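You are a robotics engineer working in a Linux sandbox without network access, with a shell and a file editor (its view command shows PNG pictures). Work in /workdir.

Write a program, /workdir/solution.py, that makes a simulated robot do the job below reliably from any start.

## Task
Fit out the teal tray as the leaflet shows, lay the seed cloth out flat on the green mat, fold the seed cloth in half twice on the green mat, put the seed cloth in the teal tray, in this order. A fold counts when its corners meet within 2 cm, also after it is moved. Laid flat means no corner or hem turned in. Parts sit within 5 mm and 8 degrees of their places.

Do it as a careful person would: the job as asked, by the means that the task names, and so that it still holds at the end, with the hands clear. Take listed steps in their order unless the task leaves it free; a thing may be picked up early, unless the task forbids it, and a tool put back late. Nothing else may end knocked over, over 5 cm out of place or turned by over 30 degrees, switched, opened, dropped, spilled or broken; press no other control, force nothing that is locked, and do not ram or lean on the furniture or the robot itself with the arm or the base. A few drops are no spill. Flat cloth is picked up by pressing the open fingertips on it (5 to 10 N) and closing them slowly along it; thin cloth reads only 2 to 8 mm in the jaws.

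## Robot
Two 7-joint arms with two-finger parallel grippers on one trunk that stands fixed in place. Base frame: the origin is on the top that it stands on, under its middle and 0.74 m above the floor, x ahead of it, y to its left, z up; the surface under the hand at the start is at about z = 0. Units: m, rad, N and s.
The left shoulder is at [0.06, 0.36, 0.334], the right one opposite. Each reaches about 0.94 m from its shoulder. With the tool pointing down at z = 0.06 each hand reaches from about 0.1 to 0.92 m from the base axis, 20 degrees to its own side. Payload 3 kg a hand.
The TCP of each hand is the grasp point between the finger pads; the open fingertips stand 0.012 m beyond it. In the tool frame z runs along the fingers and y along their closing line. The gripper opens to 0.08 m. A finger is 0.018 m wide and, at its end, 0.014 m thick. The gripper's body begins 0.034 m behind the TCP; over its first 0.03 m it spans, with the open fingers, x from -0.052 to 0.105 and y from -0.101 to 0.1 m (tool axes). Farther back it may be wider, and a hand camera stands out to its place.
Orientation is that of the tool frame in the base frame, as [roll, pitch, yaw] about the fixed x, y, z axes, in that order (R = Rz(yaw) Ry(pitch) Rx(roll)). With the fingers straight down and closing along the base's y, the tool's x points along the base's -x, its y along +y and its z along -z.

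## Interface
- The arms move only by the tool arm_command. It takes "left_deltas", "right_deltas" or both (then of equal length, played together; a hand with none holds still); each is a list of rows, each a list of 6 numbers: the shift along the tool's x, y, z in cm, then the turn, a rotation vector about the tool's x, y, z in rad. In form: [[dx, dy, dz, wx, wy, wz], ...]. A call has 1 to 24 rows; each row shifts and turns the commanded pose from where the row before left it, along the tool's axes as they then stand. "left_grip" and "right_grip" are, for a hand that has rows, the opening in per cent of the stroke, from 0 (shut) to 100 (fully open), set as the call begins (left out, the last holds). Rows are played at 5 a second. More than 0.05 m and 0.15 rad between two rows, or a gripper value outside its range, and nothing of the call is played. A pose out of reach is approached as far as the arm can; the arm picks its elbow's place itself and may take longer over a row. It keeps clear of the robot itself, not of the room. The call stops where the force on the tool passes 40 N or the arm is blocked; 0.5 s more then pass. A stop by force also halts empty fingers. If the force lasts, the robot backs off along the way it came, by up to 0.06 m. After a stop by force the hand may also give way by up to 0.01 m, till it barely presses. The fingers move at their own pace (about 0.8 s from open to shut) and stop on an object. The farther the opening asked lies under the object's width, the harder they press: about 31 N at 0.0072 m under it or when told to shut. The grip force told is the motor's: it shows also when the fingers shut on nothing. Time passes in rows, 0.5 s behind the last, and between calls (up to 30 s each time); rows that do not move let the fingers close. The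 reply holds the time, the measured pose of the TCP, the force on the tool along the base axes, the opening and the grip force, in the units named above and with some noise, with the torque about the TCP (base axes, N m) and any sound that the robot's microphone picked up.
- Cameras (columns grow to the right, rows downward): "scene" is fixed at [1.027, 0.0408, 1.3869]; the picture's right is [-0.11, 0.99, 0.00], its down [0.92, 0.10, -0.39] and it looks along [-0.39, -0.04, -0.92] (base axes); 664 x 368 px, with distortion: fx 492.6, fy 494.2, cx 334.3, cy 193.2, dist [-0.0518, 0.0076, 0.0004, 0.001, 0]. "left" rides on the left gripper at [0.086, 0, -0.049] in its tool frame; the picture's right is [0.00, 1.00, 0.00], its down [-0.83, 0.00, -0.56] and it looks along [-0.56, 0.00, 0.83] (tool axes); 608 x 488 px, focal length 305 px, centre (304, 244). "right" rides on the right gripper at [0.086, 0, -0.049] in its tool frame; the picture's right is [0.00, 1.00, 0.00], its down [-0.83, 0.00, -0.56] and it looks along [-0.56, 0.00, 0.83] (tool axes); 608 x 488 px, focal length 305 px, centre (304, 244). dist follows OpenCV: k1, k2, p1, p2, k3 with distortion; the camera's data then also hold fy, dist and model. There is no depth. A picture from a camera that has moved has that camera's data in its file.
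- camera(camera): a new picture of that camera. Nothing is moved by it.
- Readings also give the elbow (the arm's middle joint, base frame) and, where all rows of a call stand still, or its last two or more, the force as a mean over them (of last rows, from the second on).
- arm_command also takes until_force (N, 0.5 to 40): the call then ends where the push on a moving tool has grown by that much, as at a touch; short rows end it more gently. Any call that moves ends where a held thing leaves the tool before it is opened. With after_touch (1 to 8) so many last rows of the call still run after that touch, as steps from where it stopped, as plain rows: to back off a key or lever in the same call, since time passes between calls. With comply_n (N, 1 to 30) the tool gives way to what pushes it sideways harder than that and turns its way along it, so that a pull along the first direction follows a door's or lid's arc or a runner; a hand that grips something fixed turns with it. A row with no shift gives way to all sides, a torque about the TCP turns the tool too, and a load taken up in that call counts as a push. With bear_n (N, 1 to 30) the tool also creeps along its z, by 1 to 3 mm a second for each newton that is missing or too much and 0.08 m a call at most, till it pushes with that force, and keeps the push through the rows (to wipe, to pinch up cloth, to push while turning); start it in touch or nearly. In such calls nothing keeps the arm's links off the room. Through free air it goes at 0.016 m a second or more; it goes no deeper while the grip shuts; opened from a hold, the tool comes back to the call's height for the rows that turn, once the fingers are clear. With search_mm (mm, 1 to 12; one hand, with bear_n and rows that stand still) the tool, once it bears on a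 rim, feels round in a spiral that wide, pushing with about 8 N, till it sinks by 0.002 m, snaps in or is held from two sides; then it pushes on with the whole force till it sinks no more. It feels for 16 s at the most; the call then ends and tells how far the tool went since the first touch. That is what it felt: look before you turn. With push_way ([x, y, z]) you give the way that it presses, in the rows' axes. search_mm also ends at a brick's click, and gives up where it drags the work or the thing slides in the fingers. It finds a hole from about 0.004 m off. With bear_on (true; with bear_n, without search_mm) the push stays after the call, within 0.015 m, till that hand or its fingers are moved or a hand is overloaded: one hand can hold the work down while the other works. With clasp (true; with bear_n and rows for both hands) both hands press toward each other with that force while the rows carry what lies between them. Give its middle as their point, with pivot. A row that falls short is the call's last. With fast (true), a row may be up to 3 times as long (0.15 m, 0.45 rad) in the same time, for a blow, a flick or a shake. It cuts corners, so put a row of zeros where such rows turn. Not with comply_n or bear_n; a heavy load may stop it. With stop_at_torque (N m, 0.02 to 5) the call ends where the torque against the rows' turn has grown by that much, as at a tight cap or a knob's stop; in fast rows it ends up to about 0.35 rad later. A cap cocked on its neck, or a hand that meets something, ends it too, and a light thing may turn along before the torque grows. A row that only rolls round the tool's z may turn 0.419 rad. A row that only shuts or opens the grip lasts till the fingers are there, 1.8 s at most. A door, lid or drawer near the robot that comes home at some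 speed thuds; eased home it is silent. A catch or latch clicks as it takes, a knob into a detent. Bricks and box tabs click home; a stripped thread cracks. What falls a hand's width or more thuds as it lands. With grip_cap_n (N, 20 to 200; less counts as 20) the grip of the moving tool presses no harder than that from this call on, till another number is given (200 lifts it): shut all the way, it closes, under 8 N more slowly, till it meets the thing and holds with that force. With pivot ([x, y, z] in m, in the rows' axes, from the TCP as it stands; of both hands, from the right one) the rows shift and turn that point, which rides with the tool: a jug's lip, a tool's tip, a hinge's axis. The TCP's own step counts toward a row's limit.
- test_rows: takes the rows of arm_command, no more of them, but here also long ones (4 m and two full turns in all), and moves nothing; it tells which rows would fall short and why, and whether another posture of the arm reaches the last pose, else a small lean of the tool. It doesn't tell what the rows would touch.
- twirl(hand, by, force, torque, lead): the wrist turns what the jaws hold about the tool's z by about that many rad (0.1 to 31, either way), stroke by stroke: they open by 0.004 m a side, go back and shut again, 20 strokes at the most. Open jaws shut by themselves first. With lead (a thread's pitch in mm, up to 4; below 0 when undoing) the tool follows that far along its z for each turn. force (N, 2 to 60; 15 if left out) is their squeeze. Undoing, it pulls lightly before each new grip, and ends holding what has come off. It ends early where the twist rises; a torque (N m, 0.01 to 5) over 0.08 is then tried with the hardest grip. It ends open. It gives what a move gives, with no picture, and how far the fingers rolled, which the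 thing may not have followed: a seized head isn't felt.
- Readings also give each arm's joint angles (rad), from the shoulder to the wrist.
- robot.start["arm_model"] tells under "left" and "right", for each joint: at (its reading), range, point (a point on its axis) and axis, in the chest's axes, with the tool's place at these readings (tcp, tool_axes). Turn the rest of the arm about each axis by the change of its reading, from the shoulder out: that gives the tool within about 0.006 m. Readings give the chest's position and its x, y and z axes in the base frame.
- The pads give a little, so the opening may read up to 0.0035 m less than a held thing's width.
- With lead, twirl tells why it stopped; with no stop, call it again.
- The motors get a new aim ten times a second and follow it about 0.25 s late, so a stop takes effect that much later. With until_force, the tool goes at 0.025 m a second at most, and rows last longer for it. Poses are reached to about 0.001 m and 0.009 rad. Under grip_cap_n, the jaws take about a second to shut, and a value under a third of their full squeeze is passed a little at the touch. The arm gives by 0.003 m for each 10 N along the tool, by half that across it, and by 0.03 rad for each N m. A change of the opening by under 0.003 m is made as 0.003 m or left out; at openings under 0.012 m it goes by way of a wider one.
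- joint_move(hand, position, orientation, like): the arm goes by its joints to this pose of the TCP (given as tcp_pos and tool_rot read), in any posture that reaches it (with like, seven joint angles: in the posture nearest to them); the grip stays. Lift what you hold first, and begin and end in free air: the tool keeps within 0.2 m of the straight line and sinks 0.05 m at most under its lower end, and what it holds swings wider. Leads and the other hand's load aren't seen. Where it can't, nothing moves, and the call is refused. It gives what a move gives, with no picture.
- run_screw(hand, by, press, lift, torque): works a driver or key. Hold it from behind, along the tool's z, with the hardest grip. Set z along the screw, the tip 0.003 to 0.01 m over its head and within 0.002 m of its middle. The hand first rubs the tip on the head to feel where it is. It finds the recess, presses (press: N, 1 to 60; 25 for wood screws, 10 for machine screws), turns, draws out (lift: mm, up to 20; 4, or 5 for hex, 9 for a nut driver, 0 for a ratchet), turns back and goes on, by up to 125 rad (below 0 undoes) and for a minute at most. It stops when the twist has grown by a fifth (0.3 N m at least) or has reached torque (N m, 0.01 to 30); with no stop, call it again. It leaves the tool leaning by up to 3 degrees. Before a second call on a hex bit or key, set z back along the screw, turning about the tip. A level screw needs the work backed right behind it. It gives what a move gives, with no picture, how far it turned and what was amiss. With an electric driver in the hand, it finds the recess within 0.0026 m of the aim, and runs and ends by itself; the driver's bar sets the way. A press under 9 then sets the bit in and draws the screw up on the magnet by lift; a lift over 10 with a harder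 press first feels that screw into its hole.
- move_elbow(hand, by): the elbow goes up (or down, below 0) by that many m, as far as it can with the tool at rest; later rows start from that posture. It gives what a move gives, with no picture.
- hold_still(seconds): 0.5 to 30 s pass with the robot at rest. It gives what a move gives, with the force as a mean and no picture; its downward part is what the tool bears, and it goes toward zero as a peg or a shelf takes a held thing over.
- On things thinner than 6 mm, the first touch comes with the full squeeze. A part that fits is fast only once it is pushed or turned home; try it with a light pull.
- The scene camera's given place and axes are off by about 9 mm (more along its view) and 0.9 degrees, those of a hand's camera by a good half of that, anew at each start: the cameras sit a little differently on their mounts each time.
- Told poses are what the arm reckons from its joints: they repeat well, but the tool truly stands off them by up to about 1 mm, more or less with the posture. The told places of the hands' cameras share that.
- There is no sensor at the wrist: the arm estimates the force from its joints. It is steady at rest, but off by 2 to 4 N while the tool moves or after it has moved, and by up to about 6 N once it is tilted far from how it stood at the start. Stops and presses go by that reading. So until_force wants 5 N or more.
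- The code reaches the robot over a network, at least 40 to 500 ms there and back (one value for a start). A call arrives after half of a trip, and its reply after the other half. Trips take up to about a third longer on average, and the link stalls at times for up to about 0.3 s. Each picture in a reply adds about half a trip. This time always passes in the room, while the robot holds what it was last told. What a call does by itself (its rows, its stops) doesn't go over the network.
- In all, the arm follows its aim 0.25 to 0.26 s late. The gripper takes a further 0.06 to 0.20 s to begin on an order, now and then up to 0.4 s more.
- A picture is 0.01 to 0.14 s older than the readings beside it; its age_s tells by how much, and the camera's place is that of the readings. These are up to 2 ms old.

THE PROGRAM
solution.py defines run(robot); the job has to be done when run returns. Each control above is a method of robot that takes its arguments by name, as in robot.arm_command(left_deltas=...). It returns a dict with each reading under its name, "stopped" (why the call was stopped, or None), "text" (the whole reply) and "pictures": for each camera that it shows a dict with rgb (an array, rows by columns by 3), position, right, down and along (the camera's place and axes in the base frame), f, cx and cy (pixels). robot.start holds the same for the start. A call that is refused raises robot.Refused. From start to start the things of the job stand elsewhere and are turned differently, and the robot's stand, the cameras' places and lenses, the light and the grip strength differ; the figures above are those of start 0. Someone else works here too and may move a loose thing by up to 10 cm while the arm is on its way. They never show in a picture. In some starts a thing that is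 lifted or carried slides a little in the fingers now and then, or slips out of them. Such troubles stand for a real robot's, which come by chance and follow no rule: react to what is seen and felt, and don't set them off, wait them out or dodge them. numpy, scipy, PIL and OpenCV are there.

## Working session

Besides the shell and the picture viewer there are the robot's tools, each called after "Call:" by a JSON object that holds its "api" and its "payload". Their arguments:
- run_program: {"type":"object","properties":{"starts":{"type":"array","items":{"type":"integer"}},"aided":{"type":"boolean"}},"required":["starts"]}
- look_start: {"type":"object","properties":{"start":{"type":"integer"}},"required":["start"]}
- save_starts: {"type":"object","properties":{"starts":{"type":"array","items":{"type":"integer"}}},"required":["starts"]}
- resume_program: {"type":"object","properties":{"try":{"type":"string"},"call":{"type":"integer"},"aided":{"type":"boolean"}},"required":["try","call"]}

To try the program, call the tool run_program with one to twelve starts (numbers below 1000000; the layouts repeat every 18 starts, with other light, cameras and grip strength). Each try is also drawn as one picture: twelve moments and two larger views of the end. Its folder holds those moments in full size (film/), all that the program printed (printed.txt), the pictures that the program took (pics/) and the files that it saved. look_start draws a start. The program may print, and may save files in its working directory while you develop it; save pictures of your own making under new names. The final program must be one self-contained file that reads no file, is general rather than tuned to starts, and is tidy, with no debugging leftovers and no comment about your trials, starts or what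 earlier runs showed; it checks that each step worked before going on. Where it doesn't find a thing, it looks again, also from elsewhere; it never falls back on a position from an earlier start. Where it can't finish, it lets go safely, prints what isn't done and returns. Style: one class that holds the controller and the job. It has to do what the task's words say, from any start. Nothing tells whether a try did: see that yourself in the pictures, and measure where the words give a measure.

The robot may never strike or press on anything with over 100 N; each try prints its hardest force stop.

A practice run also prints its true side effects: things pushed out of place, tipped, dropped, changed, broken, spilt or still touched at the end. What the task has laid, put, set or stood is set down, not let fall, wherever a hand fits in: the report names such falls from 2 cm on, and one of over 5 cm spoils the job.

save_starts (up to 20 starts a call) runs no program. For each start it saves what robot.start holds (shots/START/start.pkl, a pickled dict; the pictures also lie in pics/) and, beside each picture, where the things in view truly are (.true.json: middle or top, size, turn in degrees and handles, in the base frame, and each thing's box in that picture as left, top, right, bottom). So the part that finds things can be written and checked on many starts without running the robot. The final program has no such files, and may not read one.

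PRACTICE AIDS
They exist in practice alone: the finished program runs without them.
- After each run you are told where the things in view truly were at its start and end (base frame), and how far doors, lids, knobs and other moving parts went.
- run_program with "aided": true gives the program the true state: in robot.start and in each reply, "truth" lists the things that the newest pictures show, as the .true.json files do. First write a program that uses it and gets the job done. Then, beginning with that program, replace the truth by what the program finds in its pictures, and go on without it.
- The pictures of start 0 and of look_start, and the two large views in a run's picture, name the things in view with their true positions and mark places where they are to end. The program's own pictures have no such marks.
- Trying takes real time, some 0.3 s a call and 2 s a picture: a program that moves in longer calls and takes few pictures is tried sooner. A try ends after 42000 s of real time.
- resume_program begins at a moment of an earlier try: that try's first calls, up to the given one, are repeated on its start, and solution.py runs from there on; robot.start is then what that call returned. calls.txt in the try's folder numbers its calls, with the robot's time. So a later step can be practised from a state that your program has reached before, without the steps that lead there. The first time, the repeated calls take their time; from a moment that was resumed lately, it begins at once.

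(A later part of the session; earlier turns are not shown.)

```bash
cd /workdir && cat src/f_parts.py
```

```text
        self.leaflet = locate_leaflet([self.corrected(view) for view in views[2:4]], self.mat)

    def table(self, pitch=0.004, ahead=0.27):
        return table_grid((0.16, self.mat[1] - 0.64), (self.mat[0] + ahead, self.mat[1] + 0.56), pitch)

    def seat(self, slot):
        return beside(self.tray, (0.0, slot), TRAY_FLOOR + LATH[2] / 2)

    def look_round(self, wider=0.0):
        """Find the tray, the board, the laths and the free part of the mat, from three sides; returns the views."""
        self.rise(HANDS)
        views = []
        for x, aside, z, yaw, pitch in ((0.41, 0.38, 0.33, 0.4, -0.2), (0.5, 0.47, 0.33, 1.57, -0.15), (0.66, 0.25, 0.31, 2.8, -0.1)):
            self.move({hand: camera_pose((x, self.mat[1] + max(aside - wider, 0.25) * SIDE[hand]), z + wider / 2, -yaw * SIDE[hand], pitch)
                       for hand in HANDS}, opening=STROKE)
            views += [self.look(hand) for hand in HANDS]
            self.unwind()
        grid = self.table()
        allowed = np.ones(grid.shape[:2], np.float32)
        if self.leaflet is not None:
            allowed[(grid @ self.leaflet.normal < self.leaflet.depth) & (np.abs(grid[..., 1] - self.mat[1]) < 0.24)] = 0
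        self.tray = locate_tray(views[0::2], grid)
        self.board = locate_board(views[1::2], grid[:-15])
        self.laths = locate_laths(views, grid, allowed, [] if self.tray is None else [self.seat(slot) for slot in SLOTS])
        for lath in self.laths:
            if lath[2] < 0.013 and abs(lath[4]) < 0.03 and abs(lath[5]) < 1.0 and gaps_beside(lath, self.boxes(lath)).min() > 0.004:
                lath[:] = pose(lath, LATH[2] / 2 + 0.001, lath[3])
        green = np.any([sample(mat_mask(view.rgb).astype(np.float32), project(view, at(grid, 0.0))) > 0.5 for view in views], 0)
        taken = (covered(grid - self.mat[:2], self.mat[2], np.full(2, self.mat[3] - 0.02), 0.004) > 0.5) & ~green
        self.clearance = 0.004 * cv2.distanceTransform((~taken).astype(np.uint8), cv2.DIST_L2, 3)
        PARTS(self)
        return views

    def clear_of_cloth(self, spots):
        """How far spots are from whatever lay on the mat at the last look round."""
        return sample(self.clearance, (spots - self.table()[0, 0])[..., ::-1] / 0.004, 1.0)

    def see_tray(self, hand):
        """Find the tray afresh from above; returns the view."""
        for z in (0.27, 0.37, 0.3):
            self.travel(hand, camera_pose(beside(self.tray, (-0.06, 0.0), 0.0), z, self.tray[3], -0.25))
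            view = self.look(hand)
            tray = locate_tray([view], self.table())
            if tray is not None:
                moved, self.tray = np.linalg.norm((tray - self.tray)[:2]), tray
                TRAYERR(self)
                if moved < 0.02:
                    return view
        raise Trouble("the tray was not found")

    def tray_stayed(self, hand):
        """Whether the tray is still where it was seen."""
        tray, share = fit_tray([self.look(hand)], self.tray)
        NOTE('   stayed', np.round((tray - self.tray)[[0, 1, 3]] * 1000, 1), round(share, 2))
        ahead, aside = (tray - self.tray)[:2] @ turned(self.tray[3])[:2, :2]
        return share > 0.3 and abs(ahead) < 0.01 and abs(aside) < 0.004

    # ------------------------------------------------------------ moving rigid things

    def rise(self, hands):
        low = {hand: raised(self.aim[hand], SAFE_HEIGHT - self.aim[hand][2]) for hand in hands
               if self.aim[hand][2] < SAFE_HEIGHT - 0.03}
        if low:
            self.move(low, step=0.03)

    def travel(self, hand, goal):
        """Take one hand to a pose by a way that is clear of the table's things, and park the other."""
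        other, start = OTHER[hand], self.aim[hand]
        holding = self.width(hand) < STROKE - 0.01 and self.state[hand + "_grasp_force"] > 5
        self.rise([other])
        parked = pose((0.5, self.mat[1] + SIDE[other] * 0.53 + 0.03), 0.38, -0.3 * SIDE[other])
        if np.linalg.norm(self.aim[other] - parked) > 0.02:
            self.move({other: parked})
        ends = [raised(p, max(SAFE_HEIGHT - p[2], 0.0)) for p in (start, goal)]
        lane = [shifted(p, (0.46 - p[0], SIDE[hand] * max(-0.29 - SIDE[hand] * p[1], 0.0))) if p[0] < 0.46 else p for p in ends]
        path = [ends[0], *lane, ends[1], goal]
        if np.linalg.norm((goal - start)[:2]) < 0.12 and min(start[2], goal[2]) > 0.1:
            path = [goal]
        path = [p for p, before in zip(path, [start] + path) if np.linalg.norm(p - before) > 1e-4] or [goal]
        (self.carry if holding else self.move)({hand: path}, step=0.035, rest=1)
        if np.linalg.norm(self.aim[hand] - goal) > 0.004:
            self.move({hand: raised(self.aim[hand], max(0.2 - self.aim[hand][2], 0.0))})
            self.unwind()
            self.move({hand: [ends[1], goal]}, step=0.025, rest=1)
        if np.linalg.norm(self.aim[hand] - goal) > 0.004:
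            raise Trouble("the " + hand + " hand could not get to its place")

    def lower(self, hand, goal, clear):
        """Bring a hand down to a pose, feeling its way over the last stretch; returns by how much it fell short."""
        if self.aim[hand][2] > goal[2] + clear + 0.002 and self.move({hand: raised(goal, clear)}, step=0.02):
            return clear
        for _ in range(4):
            before = self.measured(hand)[2]
            self.move({hand: goal}, step=0.004, until_force=7)
            if self.measured(hand)[2] - goal[2] < 0.006 or before - self.measured(hand)[2] < 0.003:
                break
        LOG('lowered', self, [hand])
        return self.measured(hand)[2] - goal[2]

    def release(self, hand, opening):
        """Take the weight off the fingertips, open them and draw them back."""
        for _ in range(GIVE_UP):
            self.move({hand: raised(self.aim[hand], 0.001)})
            if not self.stay([hand], 1, opening=opening):
                break
        self.move({hand: shifted(raised(self.aim[hand], 0.06), -0.06 * tool_axes(self.aim[hand])[:2, 2])}, step=0.02)

    def set_down(self, hand):
        """Lower whatever a hand holds on to the mat, and let it go."""
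        place = pose(self.mat[:2] + [0.03, 0.06 * SIDE[hand]], TIP + 0.004, self.aim[hand][3])
        self.move({hand: [raised(self.aim[hand], max(0.22 - self.aim[hand][2], 0.0)), raised(place, max(self.aim[hand][2], 0.2))]})
        self.lower(hand, pose(self.aim[hand], place[2], *self.aim[hand][3:]), 0.1)
        self.release(hand, min(self.width(hand) + 0.03, STROKE))

    # ------------------------------------------------------------ the laths

    def lath_grips(self, hand, lath, offsets):
        """The ways in which a hand can take a lath, the best first; an offset puts its middle ahead of the fingers."""
        grips, boxes = [], self.boxes(lath)
        jaws = ((0.046, 0.0), (0.039, 0.0), (0.032, 0.0), (0.036, 0.005), (0.036, -0.005))
        for turns, offset, (opening, aside) in product(range(-2, 3), offsets, jaws):
            place = pose(lath, lath[2], lath[3] + turns * np.pi, lath[4] * (-1) ** turns)
            p = bringing(pose((offset, aside), 0.0, 0.0), place)
            if not in_reach(hand, p):
                continue
            tips = finger_points(p, opening)
            floor = max([0.001] + [size[2] for box, size in boxes if beyond_box(tips, box, size).min() < 0.0025])
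            depth = min(p[2] - floor - 0.0015, 0.003)
            bite = depth + (0.006 if abs(lath[5]) < 0.25 else 0.003 if abs(lath[5]) < 1.0 else 0.009)
            p[2] += TIP - depth
            missed = sum(np.linalg.norm((miss - p)[:2]) < 0.012 for miss in self.misses)
            if self.room_at(p, skip=lath) > 0.008 and self.room_at(raised(p, 0.1), STROKE) > 0.008 and bite > -0.001:
                worth = 100 * bite + 10 * opening - 20 * abs(aside) - 2 * abs(offset) - 0.05 * abs(p[3] + SIDE[hand] * 0.9) - 0.4 * missed
                grips.append(SimpleNamespace(pose=p, opening=opening, bite=bite, worth=worth,
                                             held=pose((offset, 0.0), depth - TIP, 0.0)))
        return sorted(grips, key=lambda grip: -grip.worth)

    def seating_grips(self, lath):
        """The grips with which the left hand can put a lath straight into the tray."""
        grips = self.lath_grips("left", lath, (0.04,)) if abs(lath[5]) < 0.3 and abs(lath[4]) < 0.04 else []
        return [grip for grip in grips if grip.bite > 0.007 and np.linalg.norm(grip.pose[:2] - shoulder("left")) < 0.75]

    def hover(self, hand, lath, p):
        """Take a last look at a lath, flat or on edge, from just above a pose; returns the pose that goes with where it is now."""
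        self.move({hand: self.aim[hand]}, opening=STROKE)
        self.travel(hand, raised(p, 0.1))
        view = self.look(hand)
        fits = [fit_lath([view], [yellowness(view)], [*lath[:5], roll], [0.01, 0.01, FIXED, 0.05, FIXED, FIXED], (16, 8, 4, 2))
                for roll in (lath[5], 0.0, np.pi / 2)]
        now, share = fits[0] if fits[0][1] > 0.5 else max(fits, key=lambda fit: fit[1])
        NOTE('   hover', hand, np.round((now - lath)[[0, 1, 3]] * 1000, 1), np.round([f[1] for f in fits], 2))
        if share < 0.25 or np.linalg.norm((now - lath)[:2]) > 0.025:
            raise Trouble("the lath is no longer where it was seen")
        turn = now[3] - lath[3]
        return pose(now[:2] + turned(turn)[:2, :2] @ (p - lath)[:2], p[2], p[3] + turn, *p[4:])

    def slide_lath(self, lath):
        """Slide a lath away from what crowds it, with the shut fingertips pressed on it; returns whether a hand could do that."""
        walls = [(box, size) for box, size in self.boxes(lath)
                 if size[2] > lath[2] - 0.008 and gaps_beside(lath, [(box, size)]).min() > -LATH[1] / 2]
        shifts = [by for by in 0.025 * way(lath[3] + np.pi / 4 * np.arange(8)).T if by[0] < 0.005 or lath[0] < self.mat[0] + 0.12]
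        gaps = np.array([gaps_beside(shifted(lath, by), walls) for by in shifts])
        by = shifts[np.argmax(gaps.min(1) + gaps.mean(1))]
        options = []
        for hand, turns in product(HANDS, range(-4, 5)):
            p = pose(lath[:2] + 0.004 * unit(by), lath[2] + LATH[2] / 2 + TIP + 0.005, lath[3] + turns * np.pi / 2)
            if all(in_reach(hand, end) and np.linalg.norm(arm_of(hand, end)) > STIFF_RANGE
                   and self.room_at(end, 0.0, lath) > 0.001 and self.room_at(end) > 0.012 for end in (p, shifted(p, by))):
                options.append((abs(p[3] + SIDE[hand] * 0.9) + 8 * abs(np.linalg.norm(arm_of(hand, p)) - 0.6) - turns % 2, hand, p))
        NOTE('   slide', np.round(lath[:3] * 1000), np.round(by * 1000), len(walls), len(options))
        if not options:
            return False
        _, hand, p = min(options, key=lambda option: option[0])
        p = self.hover(hand, lath, p)
        self.move({hand: raised(p, 0.035)}, step=0.02, opening=0.0)
        self.press({hand: raised(p, 0.007)}, 6)
        self.move({hand: shifted(self.aim[hand], by)}, step=0.003, rest=1, bear_n=6)
        LOG('slid', self, [hand])
        self.move({hand: raised(self.aim[hand], 0.06)}, step=0.02)
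        self.misses = []
        return True

    def take_lath(self, hand, lath, grip):
        """Take a lath; returns its place in the hand."""
        goal = self.hover(hand, lath, grip.pose)
        NOTE('   bite %.1f open %.0f s %.0f' % (grip.bite * 1000, grip.opening * 1000, grip.held[0] * 1000))
        self.stay([hand], 1, opening=grip.opening)
        short = self.lower(hand, goal, 0.025)
        if short < grip.bite - 0.0015:
            self.stay([hand], 1, opening=0.0)
            LOG('shut', self, [hand])
            self.move({hand: raised(self.aim[hand], 0.008)}, step=0.004)
            if 0.008 < self.width(hand) < 0.029:
                self.laths, self.misses = [other for other in self.laths if other is not lath], []
                self.carry({hand: raised(self.aim[hand], 0.06)}, step=0.02)
                LOG('lifted', self, [hand])
                return grip.held - [0, 0, max(short, 0.0), 0, 0, 0]
        self.misses.append(grip.pose)
        self.release(hand, grip.opening)
        raise Trouble("a lath could not be taken")

    def free_place(self, hand, held):
        """Where on the mat a hand can lay its lath for the left hand."""
        places = np.array([pose(self.mat[:2] + [x, y], LATH[2] / 2, yaw)
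                           for x, y, yaw in product(*[np.arange(-0.165, 0.17, 0.015)] * 2, np.pi / 4 * np.arange(-4, 5))])
        along, across = (places[:, None, :2] + np.linspace(-0.109, 0.109, 9)[:, None] * way(places[:, 3] + turn).T[:, None]
                         for turn in (0.0, np.pi / 2))
        own, hands = self.clear_of_cloth(along), self.clear_of_cloth(across)
        worth = (np.minimum(own.min(1), 0.07) + 0.01 * np.minimum(hands / 0.02, 1).sum(1)
                 - 0.003 * np.abs(places[:, 3] - self.aim[hand][3]) - 0.1 * np.abs(places[:, 1] - self.mat[1] - 0.08))
        for k in np.argsort(-worth):
            if (own[k].min() < 0.02 or np.abs(along[k] - self.mat[:2]).max() > self.mat[3] / 2 - 0.03
                    or any(beyond_box(along[k], box, size).min() < 0.05 for box, size in self.boxes())):
                continue
            p = bringing(held, places[k])
            if in_reach(hand, p) and self.room_at(p) > 0.003 and self.seating_grips(places[k]):
                return places[k]
        raise Trouble("there is no room on the mat for a lath")

    def lay_lath(self, hand, held):
        """Lay a held lath flat on the mat; returns its place. One that is held on edge is then tipped over."""
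        place = self.free_place(hand, held)
        goal = bringing(held, place)
        NOTE('   stage', np.round(place, 3), np.round(goal, 3))
        if self.width(hand) > 0.017:
            self.travel(hand, raised(goal, 0.1))
            self.lower(hand, raised(goal, -0.002), 0.018)
        else:
            side = left_of(way(goal[3])) * np.sign(cross(way(goal[3]), self.mat[:2] - goal[:2]) or 1.0)
            goal = shifted(goal, -0.018 * side)
            self.travel(hand, raised(goal, 0.1))
            self.lower(hand, raised(goal, 0.004), 0.018)
            self.stay([hand], 1, opening=0.05)
            arc = ((0.0, 0.014), (0.017, 0.014), (0.023, 0.0185), (0.03, 0.021), (0.036, 0.0215))
            self.move({hand: [pose(goal[:2] + aside * side, TIP + z, goal[3]) for aside, z in arc]}, step=0.004, rest=1)
        self.release(hand, 0.05)
        return place

    def lath_in_hand(self, hand, held):
        """How a lath lies in a hand, seen against the mat, or None if its end is out of sight."""
        self.carry({hand: shifted(self.aim[hand], -0.2 * left_of(way(self.tray[3])))}, rest=1)
        view = seen_from_hand(self.look(hand), self.measured(hand))
        image = yellowness(view)
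        points = np.linspace([-0.095, 0, 0], [-0.03, 0, 0], 131) + [0, 0, held[2]]
        yellow = sample(image, project(view, points)[None])[0] > 0.3
< truncated lines 246-248 >
...ld[0], 0, 0, 0, 0, 0]
        now, share = fit_lath([view], [image], guess, [0.01, 0.001, 0.002, FIXED, 0.05, FIXED], (24, 10, 5, 3), LATH - [0.001, 0.0013, 0.001])
        NOTE('   in hand', np.round(now * 1000, 1), round(share, 2), round(held[2] * 1000, 1))
        return now * [1, 0, 1, 0, 1, 0] if share > 0.4 else None

    def seat_lath(self, held, slot):
        """Lower the left hand's lath into a slot."""
        hand = "left"
        for _ in range(3):
            self.see_tray(hand)
            now = self.lath_in_hand(hand, held)
            if now is None:
                break
            goal = bringing(now, self.seat(slot))
            self.carry({hand: [raised(goal, 0.12), raised(goal, 0.07)]}, step=0.03, rest=1)
            if self.tray_stayed(hand):
                short = self.lower(hand, raised(goal, -0.003), 0.04) - 0.003
                NOTE('   short %.1f' % (short * 1000))
                if short < 0.005 and self.holds(hand):
                    self.release(hand, 0.031)
                    return
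            self.carry({hand: raised(self.aim[hand], 0.05)}, step=0.02)
        self.lay_lath(hand, held)

    def clear_slots(self, laths):
        """The slots from which some laths keep a finger's breadth away."""
        return [slot for slot in SLOTS if gaps_beside(self.seat(slot), [(lath, LATH) for lath in laths]).min() > 0.018]

    def bring_lath(self, loose):
        """Bring the handiest of some loose laths into a slot, by way of the mat if need be.

        Where the fingers find no room beside any of them, one is only slid free.
        """
        if len(self.misses) > 1 and self.slide_lath(min(loose, key=lambda lath: beyond_box(np.array(self.misses), lath, LATH)[-1])):
            return
        direct = [(grip.worth, lath, grip) for lath in loose for grip in self.seating_grips(lath)[:1]]
        if not direct:
            options = [(grip.worth - 2 * np.linalg.norm(lath[:2] - self.mat[:2]) - np.linalg.norm(lath[:2] - shoulder(hand)), hand, lath, grip)
                       for lath in loose for hand in HANDS for grip in self.lath_grips(hand, lath, np.arange(-0.09, 0.091, 0.015))[:1]]
            if all(grip.bite < 0.0015 for *_, grip in options) and any(map(self.slide_lath, loose)):
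                return
            if not options:
                raise Trouble("no loose lath can be reached")
            _, hand, lath, grip = max(options, key=lambda option: option[0])
            lath = self.lay_lath(hand, self.take_lath(hand, lath, grip))
            if not self.clear_slots(self.laths):
                return
            direct = [(0.0, lath, self.seating_grips(lath)[0])]
        _, lath, grip = max(direct, key=lambda option: option[0])
        held = self.take_lath("left", lath, grip)
        slots = self.clear_slots(self.laths)
        if slots and self.width("left") > 0.019:
            self.seat_lath(held, slots[0])
        else:
            self.lay_lath("left", held)

    def fit_laths(self):
        """Fill the tray's four slots; laths that lie in their way are taken first."""
        failures, counts = 0, []
        while True:
            self.look_round(0.07 * (failures % 3))
            self.label = None if self.board is None else beside(self.board, HOLDER, BOARD[2] + PLATE_HEIGHT)
            slots = [] if self.tray is None else [slot_of(lath, self.tray) for lath in self.laths]
            counts.append(sum(slot in slots for slot in SLOTS))
            if counts[-1] == len(SLOTS):
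                return
            if len(counts) - np.argmax(counts) > PART_TRIES:
                raise Trouble("the tray was not found" if self.tray is None else "the laths are not all in their slots")
            loose = [lath for lath, slot in zip(self.laths, slots) if slot is None]
            try:
                if not loose:
                    raise Trouble("no loose lath was found")
                self.bring_lath([lath for lath in loose if len(self.clear_slots([lath])) < len(SLOTS)] or loose)
                failures = 0
            except Trouble:
                NOTE('TROUBLE', __import__('sys').exc_info()[1])
                failures += 1

    # ------------------------------------------------------------ the label

    def see_label(self, hand, label, lean, height):
        """Look from above at a label that should stand at a place; returns where it stands, or None."""
        self.travel(hand, raised(pose(label, label[2], label[3], lean), height))
        place, share = fit_label(self.look(hand), label, [0.006, 0.006, FIXED, 0.05, FIXED, FIXED], 0.034)
        NOTE('   label', np.round(place * 1000, 1), round(share, 2), [(t['centre'], t['yaw'], t['tilt']) for t in TRUE(self, 'white seed label')])
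        return place if share > 0.5 else None

    def take_label(self, hand, lean):
        """Take the label by the edges of its plate; returns its place in the hand."""
        self.move({hand: self.aim[hand]}, opening=STROKE)
        for height in (0.09, 0.05):
            place = self.see_label(hand, self.label, lean, height)
            if place is None:
                raise Trouble("the label was not found")
            self.label = place
        held = pose((0.0, 0.0), -0.004, 0.0, lean)
        if self.lower(hand, bringing(held, place), 0.03) < 0.005:
            self.stay([hand], 1, opening=0.0)
            LOG('shut', self, [hand])
            if abs(self.width(hand) - PLATE[1]) < 0.006:
                self.label = None
                self.carry({hand: raised(self.aim[hand], 0.035)}, step=0.008)
                return held
        self.release(hand, STROKE)
        raise Trouble("the label could not be taken")

    def seat_label(self, hand, held):
        """Lower a held label into the tray's pocket."""
        for _ in range(5):
            self.see_tray(hand)
            seat = beside(self.tray, POCKET, POCKET_FLOOR + PLATE_HEIGHT)
            self.carry({hand: [raised(bringing(held, seat), z) for z in (0.09, 0.042)]}, step=0.025, rest=1)
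            view = self.look(hand)
            held = locate_held_label(seen_from_hand(view, self.measured(hand)), held)
            if abs(held[4]) > 0.4:
                raise Trouble("the label has swung in the fingers")
            pocket = locate_pocket(view, self.tray)
            if pocket is not None:
                seat[:2] = pocket
                goal = bringing(held, seat)
                self.carry({hand: raised(goal, 0.032)}, step=0.005, rest=1)
                if self.lower(hand, raised(goal, -0.005), 0.04) > 0.012:
                    self.stay([hand], 3, bear_n=12, search_mm=4, push_way=(-UP @ tool_axes(goal)).tolist())
                    LOG('searched', self, [hand])
                    self.lower(hand, pose(self.aim[hand], goal[2] - 0.005, *goal[3:]), 0.04)
                NOTE('   short %.1f' % ((self.measured(hand)[2] - goal[2]) * 1000))
                if abs(self.measured(hand)[2] - goal[2]) < 0.0042 and self.holds(hand):
                    self.release(hand, 0.07)
                    self.label = seat
                    return
            self.carry({hand: raised(self.aim[hand], 0.04)}, step=0.01)
        raise Trouble("the label would not go into the pocket")

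    def fallen_grips(self, hand, label):
        """The ways in which a hand can take the fallen label by two edges, of its stake or beside it; the best first."""
        grips = []
        spots = [((-offset, 0.0), 0.0, STAKE[1]) for offset in (0.046, 0.036, 0.028)]
        spots += [((0.0, aside), np.pi / 2, PLATE[2]) for aside in (0.02, -0.02)]
        for turns, pitch, (spot, turn, width) in product(range(-2, 3), (0.0, 0.32, -0.32), spots):
            turn += turns * np.pi
            point = label[:3] + turned(*label[3:])[:, :2] @ spot
            p = backed(pose(point, point[2] - PLATE[0] / 2 + 0.007 * abs(pitch), label[3] + turn, pitch), TIP)
            held = np.array([*(label - p)[:3] @ tool_axes(p) @ FLIP, -turn, pitch, 0.0])
            room = min(self.room_at(raised(p, 0.004), width + 0.012), self.room_at(backed(p, 0.024), width + 0.036))
            missed = sum(np.linalg.norm((miss - p)[:2]) < 0.006 for miss in self.misses)
            if in_reach(hand, p) and room > 0.0005:
                worth = (20 * held[0] * (hand == "right") - 40 * spot[0] - 0.1 * abs(p[3] + SIDE[hand] * 0.9)
                         - 10 * abs(pitch) - 4 * missed)
                grips.append(SimpleNamespace(pose=p, held=held, width=width, worth=worth))
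        return sorted(grips, key=lambda grip: -grip.worth)

    def take_fallen(self, hand, label):
        """Take the fallen label with the fingertips just clear of what it lies on; returns its place in the hand."""
        grip = self.fallen_grips(hand, label)[0]
        self.move({hand: self.aim[hand]}, opening=STROKE)
        self.travel(hand, raised(grip.pose, 0.09))
        view = self.look(hand)
        now, share = fit_fallen_label([view], [whiteness(view)], label, [0.006, 0.006, FIXED, 0.1, FIXED, FIXED])
        NOTE('   hover label', hand, np.round(now * 1000).tolist(), round(share, 2), grip.held[:2].round(3), [(t['centre'], t['yaw'], t['tilt']) for t in TRUE(self, 'white seed label')])
        if share < 0.3:
            raise Trouble("the label is no longer where it was seen")
        self.stay([hand], 1, opening=grip.width + 0.012)
        goal = bringing(grip.held, pose(now, now[2], now[3]))
        self.lower(hand, raised(goal, max(-0.007, TIP - 0.002 - goal[2])), 0.025)
        self.stay([hand], 2)
        LOG('down', self, [hand])
        self.move({hand: pose(self.aim[hand], self.measured(hand)[2], *goal[3:])}, rest=1)
        for gap in (grip.width + 0.003, grip.width - 0.001, 0.0):
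            self.stay([hand], 2, opening=gap)
        self.move({hand: raised(self.aim[hand], 0.01)}, step=0.004)
        LOG('lifted', self, [hand]); FULL(self, 'stake', hand)
        if abs(self.width(hand) - grip.width) > 0.005:
            self.misses.append(grip.pose)
            self.release(hand, grip.width + 0.012)
            raise Trouble("the fallen label could not be taken")
        return grip.held

    def can_pass(self, label):
        """Whether the fallen label lies flat, and so that the right hand can take its stake with the plate ahead."""
        grips = self.fallen_grips("right", label)[:1]
        return np.abs(label[4:]).max() < 0.08 and any(grip.held[0] > 0.04 and not grip.held[4] for grip in grips)

    def lay_label(self, hand, held):
        """Lay the label on a free part of the mat, ready for the right hand; returns its place."""
        places = np.array([pose(self.mat[:2] + [x, y], PLATE[0] / 2, yaw)
                           for x, y, yaw in product(*[np.arange(-0.12, 0.13, 0.02)] * 2, held[3] + np.pi / 4 * np.arange(-4, 5))])
        room = self.clear_of_cloth(places[:, None, :2] + np.linspace(-0.09, 0.0, 4)[:, None] * way(places[:, 3]).T[:, None])
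        worth = np.minimum(room.min(1), 0.08) + 0.05 * places[:, 0] - 0.003 * np.abs(places[:, 3] - held[3] - self.aim[hand][3])
        for place in places[np.argsort(-worth)]:
            goal = bringing(held, place)
            if in_reach(hand, goal) and self.room_at(goal, STROKE) > 0.003 and self.can_pass(place):
                self.travel(hand, raised(goal, 0.1))
                self.lower(hand, raised(goal, 0.001), 0.025)
                self.release(hand, self.width(hand) + 0.012)
                return np.append(place[:3], [wrap(place[3]), 0.0, 0.0])
        raise Trouble("there is no room on the mat for the label")

    def pass_label(self, label):
        """Pick up the fallen label and pass it to the left hand, which takes its plate; returns its place in that hand."""
        if not self.can_pass(label):
            options = [(grip.worth - 5 * abs(np.linalg.norm(arm_of(hand, grip.pose)) - 0.6), hand)
                       for hand in HANDS for grip in self.fallen_grips(hand, label)[:1]]
            if not options:
                raise Trouble("the fallen label cannot be reached")
            hand = max(options)[1]
            label = self.lay_label(hand, self.take_fallen(hand, label))
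        given = pose(self.take_fallen("right", label), PLATE[0] / 2 - TIP, 0.0)
        held = pose((0.0, 0.0), -0.004, 0.0, -0.2)
        offer, take = (bringing(place, pose(self.mat[:2] + [0.06, 0.08], 0.22, side * np.pi / 2, -np.pi / 4 + 0.1 * side))
                       for place, side in ((given, 1), (held, -1)))
        upright = pose(offer, offer[2], offer[3])
        self.travel("right", upright)
        self.unwind()
        self.carry({"right": offer})
        self.move({"left": [backed(take, 0.14), backed(take, 0.05)]}, opening=STROKE, rest=1)
        self.carry({"right": offer})
        if self.move({"left": take}, step=0.01, rest=1) or np.linalg.norm((self.aim["left"] - take)[:3]) > 0.004:
            raise Trouble("the hands could not meet")
        for gap in (PLATE[1] + 0.004, 0.0):
            self.stay(["left"], 2, opening=gap)
        LOG('passing', self); NOTE('   joints', *[self.state[h + '_joint angles'] for h in HANDS])
        self.stay(["right"], 2, opening=STAKE[1] + 0.012)
        self.move({"right": [backed(offer, 0.06), shifted(raised(upright, 0.05), (0.0, -0.16))]}, step=0.02)
        self.carry({"left": pose(take[:2] + [0.0, 0.08], take[2], take[3])})
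        return held

    def bring_label(self, fallen):
        """Bring the label to the tray's pocket, from where it has fallen or else from its holder on the board."""
        if fallen is not None:
            hand, self.label = "left", None
            held = self.pass_label(fallen)
        else:
            self.label = beside(self.board, HOLDER, BOARD[2] + PLATE_HEIGHT)
            hand, lean = label_hand(self.label, beside(self.tray, POCKET, 0.0))
            held = self.take_label(hand, lean)
        NOTE('   label by', hand)
        self.seat_label(hand, held)

    def label_is_seated(self):
        seat = beside(self.tray, POCKET, POCKET_FLOOR + PLATE_HEIGHT)
        hand, lean = label_hand(seat)
        self.label = seat if any(self.see_label(hand, seat, lean, height) is not None for height in (0.08, 0.05)) else None
        return self.label is not None

    def fit_label(self):
        """Stand the label in the tray's pocket."""
        fallen = None
        for attempt in range(1, PART_TRIES + 1):
            try:
                if self.tray is None or (self.board is None and fallen is None):
                    raise Trouble("the tray or the board was not found")
                if attempt > 1 and self.label_is_seated():
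                    return
                self.bring_label(fallen)
                if self.label_is_seated():
                    return
            except Trouble as trouble:
                NOTE('TROUBLE', trouble)
                self.withdraw()
            fallen = locate_fallen_label(self.look_round(0.07 * (attempt % 3)), self.table(0.002, 0.18))
        raise Trouble("the label is not in the tray's pocket")
```

```bash
cd /workdir && cat src/c_parts_vision.py
```

```text
# ---------------------------------------------------------------- the tray and its parts
# A thing's place is [x, y, z, yaw, pitch, roll] of its middle; a label's is that of its plate.

FIXED = 1e-5


def tealness(view):
    red, blue = chroma(view.rgb, 0.8)
    return hide_fingers(view, ramp(red - blue, 0.15, 0.6))


def yellowness(view):
    red, blue = chroma(view.rgb, 0.8)
    return hide_fingers(view, np.clip(blue, 0.15, 0.6) * ramp(red, 0.1, 0.02))


def brownness(view):
    red, blue = chroma(view.rgb, 0.8)
    return hide_fingers(view, ramp(blue - red, 0.2, 0.36))


def whiteness(view):
    logs = np.log(cv2.GaussianBlur(view.rgb, (0, 0), 0.7) + 4)
    return cv2.morphologyEx(2 * logs.min(-1) - logs.max(-1), cv2.MORPH_CLOSE, np.ones((9, 9)))


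def mean_map(views, images, grid, z):
    """What the views show, on average, on a level plane."""
    maps = np.array([sample(image, project(view, at(grid, z)), np.nan) for view, image in zip(views, images)])
    return (np.nansum(maps, 0) / np.maximum(np.isfinite(maps).sum(0), 1)).astype(np.float32)


def covered(cells, yaw, size, pitch):
    return ramp(size[:2] / 2 - np.abs(cells @ turned(yaw)[:2, :2]), -pitch / 2, pitch / 2).prod(-1).astype(np.float32)


def find_box(maps, grid, size, degrees):
    """The rectangle that holds most in one of some level maps ({z: map}): its mean there, and its place."""
    pitch = grid[1, 0, 0] - grid[0, 0, 0]
    reach = np.ceil(np.hypot(*size[:2]) / 2 / pitch) * pitch
    cells = table_grid((-reach, -reach), (reach + pitch / 2,) * 2, pitch)
    found = []
    for yaw in np.radians(np.arange(-degrees, degrees, 3)):
        kernel = covered(cells, yaw, size, pitch)
        for z, level in maps.items():
            scores = cv2.filter2D(level, -1, kernel / kernel.sum(), borderType=cv2.BORDER_CONSTANT)
            found.append((scores.max(), pose(grid.reshape(-1, 2)[scores.argmax()], z, yaw)))
    return max(found, key=lambda option: option[0])


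def box_edges(eye, size, inset=0.003, middle=(0.0, 0.0, 0.0), tops_only=False):
    """Points, tangents and outward ways along the edges that make a box's outline, in its thing's axes."""
    parts = [np.zeros((3, 0, 3))]
    for i, a, b in product(range(3), (-1, 1), (-1, 1)):
        along, first, second = np.roll(np.eye(3), -i, 0) * [[1], [a], [b]]
        shows = [(eye - middle) @ normal > size @ np.abs(normal) / 2 for normal in (first, second)]
        if shows[0] != shows[1] and size[i] > 2 * inset and (not tops_only or (first + second)[2] > 0):
            steps = np.linspace(-1, 1, int(np.clip(size[i] / 0.004, 6, 30)))[:, None] * (size[i] / 2 - inset)
            parts.append(np.broadcast_arrays(middle + steps * along + (first + second) * size / 2, along, first + second))
    return np.concatenate(parts, 1)


def fit_thing(edges_from, views, images, guess, slack, reaches, least):
    """The place at which a thing's outline fits the pictures, and the share of it that fits."""
    place = guess = np.array(guess, float)
    for reach in reaches:
        edges = [edges_from((view.place - place[:3]) @ turned(*place[3:])) for view in views]

        def model(trial):
            axes = turned(*trial[3:]).T
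            return [(view, points @ axes + trial[:3], *(ways @ axes)) for view, (points, *ways) in zip(views, edges)]

        place, share = fit_edges(model, place, guess, slack, images, reach, least)
    return place, share


def fit_tray(views, guess):
    return fit_thing(lambda eye: box_edges(eye, TRAY, 0.02, tops_only=True), views, [tealness(view) for view in views],
                     guess, [0.01, 0.01, FIXED, 0.05, FIXED, FIXED], (14, 6, 3, 2), 0.15)


def fit_lath(views, images, guess, slack, reaches=(10, 5, 3, 2), size=LATH):
    return fit_thing(lambda eye: box_edges(eye, size), views, images, guess, slack, reaches, 0.05)


def label_edges(eye, sunk):
    """The outline of the label, of whose pointed stake so much is out of sight."""
    edges = np.concatenate([box_edges(eye, PLATE), box_edges(eye, STAKE, 0.002, (0.0, 0.0, STAKE[2] / 2 - PLATE_HEIGHT))], 1)
    aside, up = np.abs(edges[0, :, 1]), edges[0, :, 2] + PLATE_HEIGHT
    joint = (np.abs(up - STAKE[2]) < 0.001) & (aside < STAKE[1] / 2 + 0.001)
    edges[0, up < 0.001, 1] *= 0.3
    return edges[:, ~joint & (np.abs(up - 0.004) > 0.003) & (up > sunk - 0.001)]


def fit_label(view, guess, slack, sunk):
    return fit_thing(lambda eye: label_edges(eye, sunk), [view], [whiteness(view)], guess, slack, (14, 7, 4, 2), 0.15)


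def fit_fallen_label(views, images, guess, slack):
    """Fit a label that lies on one face; its own x then points from the stake to the plate."""
    lying = turned(0.0, np.pi / 2)
    return fit_thing(lambda eye: label_edges(eye @ lying, 0.0) @ lying.T, views, images, guess, slack, (8, 4, 2), 0.06)


def locate_tray(views, grid):
    """The tray's place, or None. Laths and cloth may lie in it, and count neither for nor against it."""
    votes = [np.where((yellowness(view) > 0.3) | pale_mask(view.rgb, 240), np.nan, 2 * ramp(tealness(view), 0.2, 0.5) - 1)
             for view in views]
    score, guess = find_box({TRAY[2] / 2: mean_map(views, votes, grid, 0.025)}, grid, TRAY, 45)
    place, share = fit_tray(views, guess)
    return place if score > -0.45 and share > 0.4 else None


def locate_pocket(view, tray):
    """The middle of the pocket's dark slot, or None if it is not about where the tray has it."""
    cells = table_grid((-0.0065, -0.0125), (0.0065, 0.0125), 0.00025)
    spots = tray[:2] + (POCKET + cells) @ turned(tray[3])[:2, :2].T
    green = sample(np.ascontiguousarray(view.rgb[..., 1]), project(view, at(spots, POCKET_THROAT)))
    light = cv2.blur(green, (57, 11))[5:-5, 28:-28]
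    if light.min() > 0.6 * np.median(green):
        return None
    return spots[5:-5, 28:-28].reshape(-1, 2)[light.argmin()]


def locate_held_label(view, held):
    """The label's place in the fingers, down which it may have slid since it was last seen there."""
    fits = [fit_label(view, pose(held, z, *held[3:]), [0.002, 0.001, 0.003, 0.05, 0.1, 0.02], 0.0) for z in (-0.004, -0.011, -0.018, -0.024)]
    place, share = max(fits, key=lambda fit: fit[1])
    NOTE('   in hand', np.round(place * 1000, 1).tolist(), np.round([f[1] for f in fits], 2))
    return place if share > 0.7 else held


def locate_board(views, grid):
    """The place of the board that the parts come on, or None."""
    images = [brownness(view) for view in views]
    score, guess = find_box({BOARD[2] / 2: mean_map(views, images, grid, BOARD[2])}, grid, BOARD, 90)
    place, _ = fit_thing(lambda eye: box_edges(eye, BOARD, 0.01), views, images, guess,
                         [0.005, 0.005, FIXED, 0.03, FIXED, FIXED], (8, 3), 0.2)
    return place if score > 0.5 else None


def locate_laths(views, grid, allowed, seats):
    """The places of up to four laths, the clearest first; seats are places where they may well be."""
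    images = [yellowness(view) for view in views]
    maps = {z: allowed * mean_map(views, [ramp(image, 0.3, 0.45) for image in images], grid, z) for z in (0.008, 0.022, 0.036)}
    laths = []
    for _ in range(len(SLOTS) + 2):
        score, guess = find_box(maps, grid, LATH, 90)
        if score < 0.22 or len(laths) == len(SLOTS):
            break
        fits = [fit_lath(views, images, seat, [0.003, 0.003, 0.002, 0.02, 0.02, 0.1], (5, 3, 2))
                for seat in seats if np.linalg.norm((seat - guess)[:2]) < 0.02]
        if not fits or fits[0][1] < 0.5:
            fits += [fit_lath(views, images, [*guess[:5], roll], [0.01, 0.01, 0.008, 0.05, 0.06, 0.3])
                     for roll in (0.0, -0.7, 0.7, np.pi / 2)]
        place, share = max(fits, key=lambda fit: fit[1] - 0.06 * abs(np.sin(fit[0][5])))
        known = any(np.linalg.norm((place - lath)[:2]) < 0.01 and abs(wrap(place[3] - lath[3], np.pi)) < 0.1 for lath in laths)
        if share > 0.3 and not known:
            place[2] = max(place[2] + 0.001, np.abs(turned(*place[3:])[2, 1:]) @ LATH[1:] / 2)
            laths.append(np.append(place[:5], wrap(place[5], np.pi)))
        left = 1 - covered(grid - guess[:2], guess[3], LATH + 0.022, 0.004)
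        maps = {z: level * left for z, level in maps.items()}
    return laths


def edge_ways(level, least):
    """Which way a map grows brighter in each cell; as long for a faint edge as for a strong one."""
    slopes = np.nan_to_num(np.gradient(level))
    return (slopes / np.maximum(np.hypot(*slopes), least)).astype(np.float32)


def locate_fallen_label(views, grid):
    """The place of a label that lies on the table or on one of its things, found by its outline, or None."""
    pitch = grid[1, 0, 0] - grid[0, 0, 0]
    cells = table_grid((-0.072, -0.072), (0.072 + pitch / 2,) * 2, pitch)
    images = [hide_fingers(view, whiteness(view)) for view in views]
    maps = {}
    for z in (0.002, 0.006, 0.01, 0.014, 0.018, 0.024, 0.03):
        levels = [sample(image, project(view, at(grid, z)), np.nan) for view, image in zip(views, images)]
        maps[z] = sum(edge_ways(level, 0.05) for level in levels) / np.maximum(np.isfinite(levels).sum(0, np.float32), 2)
    found = []
    for yaw in np.radians(np.arange(-180, 180, 5)):
        shape = (covered(cells, yaw, PLATE[::-1], pitch)
                 + covered(cells + (PLATE_HEIGHT - STAKE[2] / 2) * way(yaw), yaw, STAKE[::-1], pitch))
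        kernels = np.array(np.gradient(shape)) / np.hypot(*np.gradient(shape)).sum()
        for z, ways in maps.items():
            scores = sum(cv2.filter2D(level, -1, kernel, borderType=cv2.BORDER_CONSTANT) for level, kernel in zip(ways, kernels))
            found.append((scores.max(), pose(grid.reshape(-1, 2)[scores.argmax()], z, yaw)))
    guesses = []
    for _, guess in sorted(found, key=lambda option: -option[0]):
        if all(np.linalg.norm((guess - other)[:2]) > 0.02 or abs(wrap(guess[3] - other[3])) > 0.5 for other in guesses):
            guesses.append(guess)
    fits = [fit_fallen_label(views, images, [*guess[:4], *tilts], [0.005, 0.005, 0.005, 0.1, 0.15, 0.1])
            for guess in guesses[:5] for tilts in ((0.0, 0.0), (0.4, 0.0), (-0.4, 0.0), (0.0, 0.4), (0.0, -0.4))]
    place, share = max(fits, key=lambda fit: fit[1] - 0.1 * np.abs(fit[0][4:]).sum())
    NOTE('   fallen', np.round(np.reshape([f[1] for f in fits], (-1, 5)).max(1), 2), np.round(place * 1000).tolist())
    return place if share > 0.55 else None


def lath_ends(lath):
    return lath[:3] + np.outer([-1, 1], turned(*lath[3:])[:, 0]) * LATH[0] / 2


def gaps_beside(lath, boxes):
    """The room between a lath and the nearest of some boxes, at points along it; a few fingers' breadth at most."""
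    points = np.linspace(*lath_ends(lath), 23)
    return np.min([np.full(len(points), 0.04)] + [beyond_box(points, *box) - LATH[1] / 2 for box in boxes], 0)


def slot_of(lath, tray):
    """The slot that a lath sits in, or None."""
    ends = (lath_ends(lath) - at(tray, TRAY_FLOOR + LATH[2] / 2)) @ turned(tray[3])
    slot = min(SLOTS, key=lambda across: abs(across - ends[:, 1].mean()))
    seated = np.abs(ends[:, 1] - slot).max() < 0.004 and abs(ends[:, 0].mean()) < 0.008 and ends[:, 2].max() < 0.009
    return slot if seated and abs(lath[5]) < (0.75 if ends[:, 2].mean() < 0.003 else 0.5) else None
```

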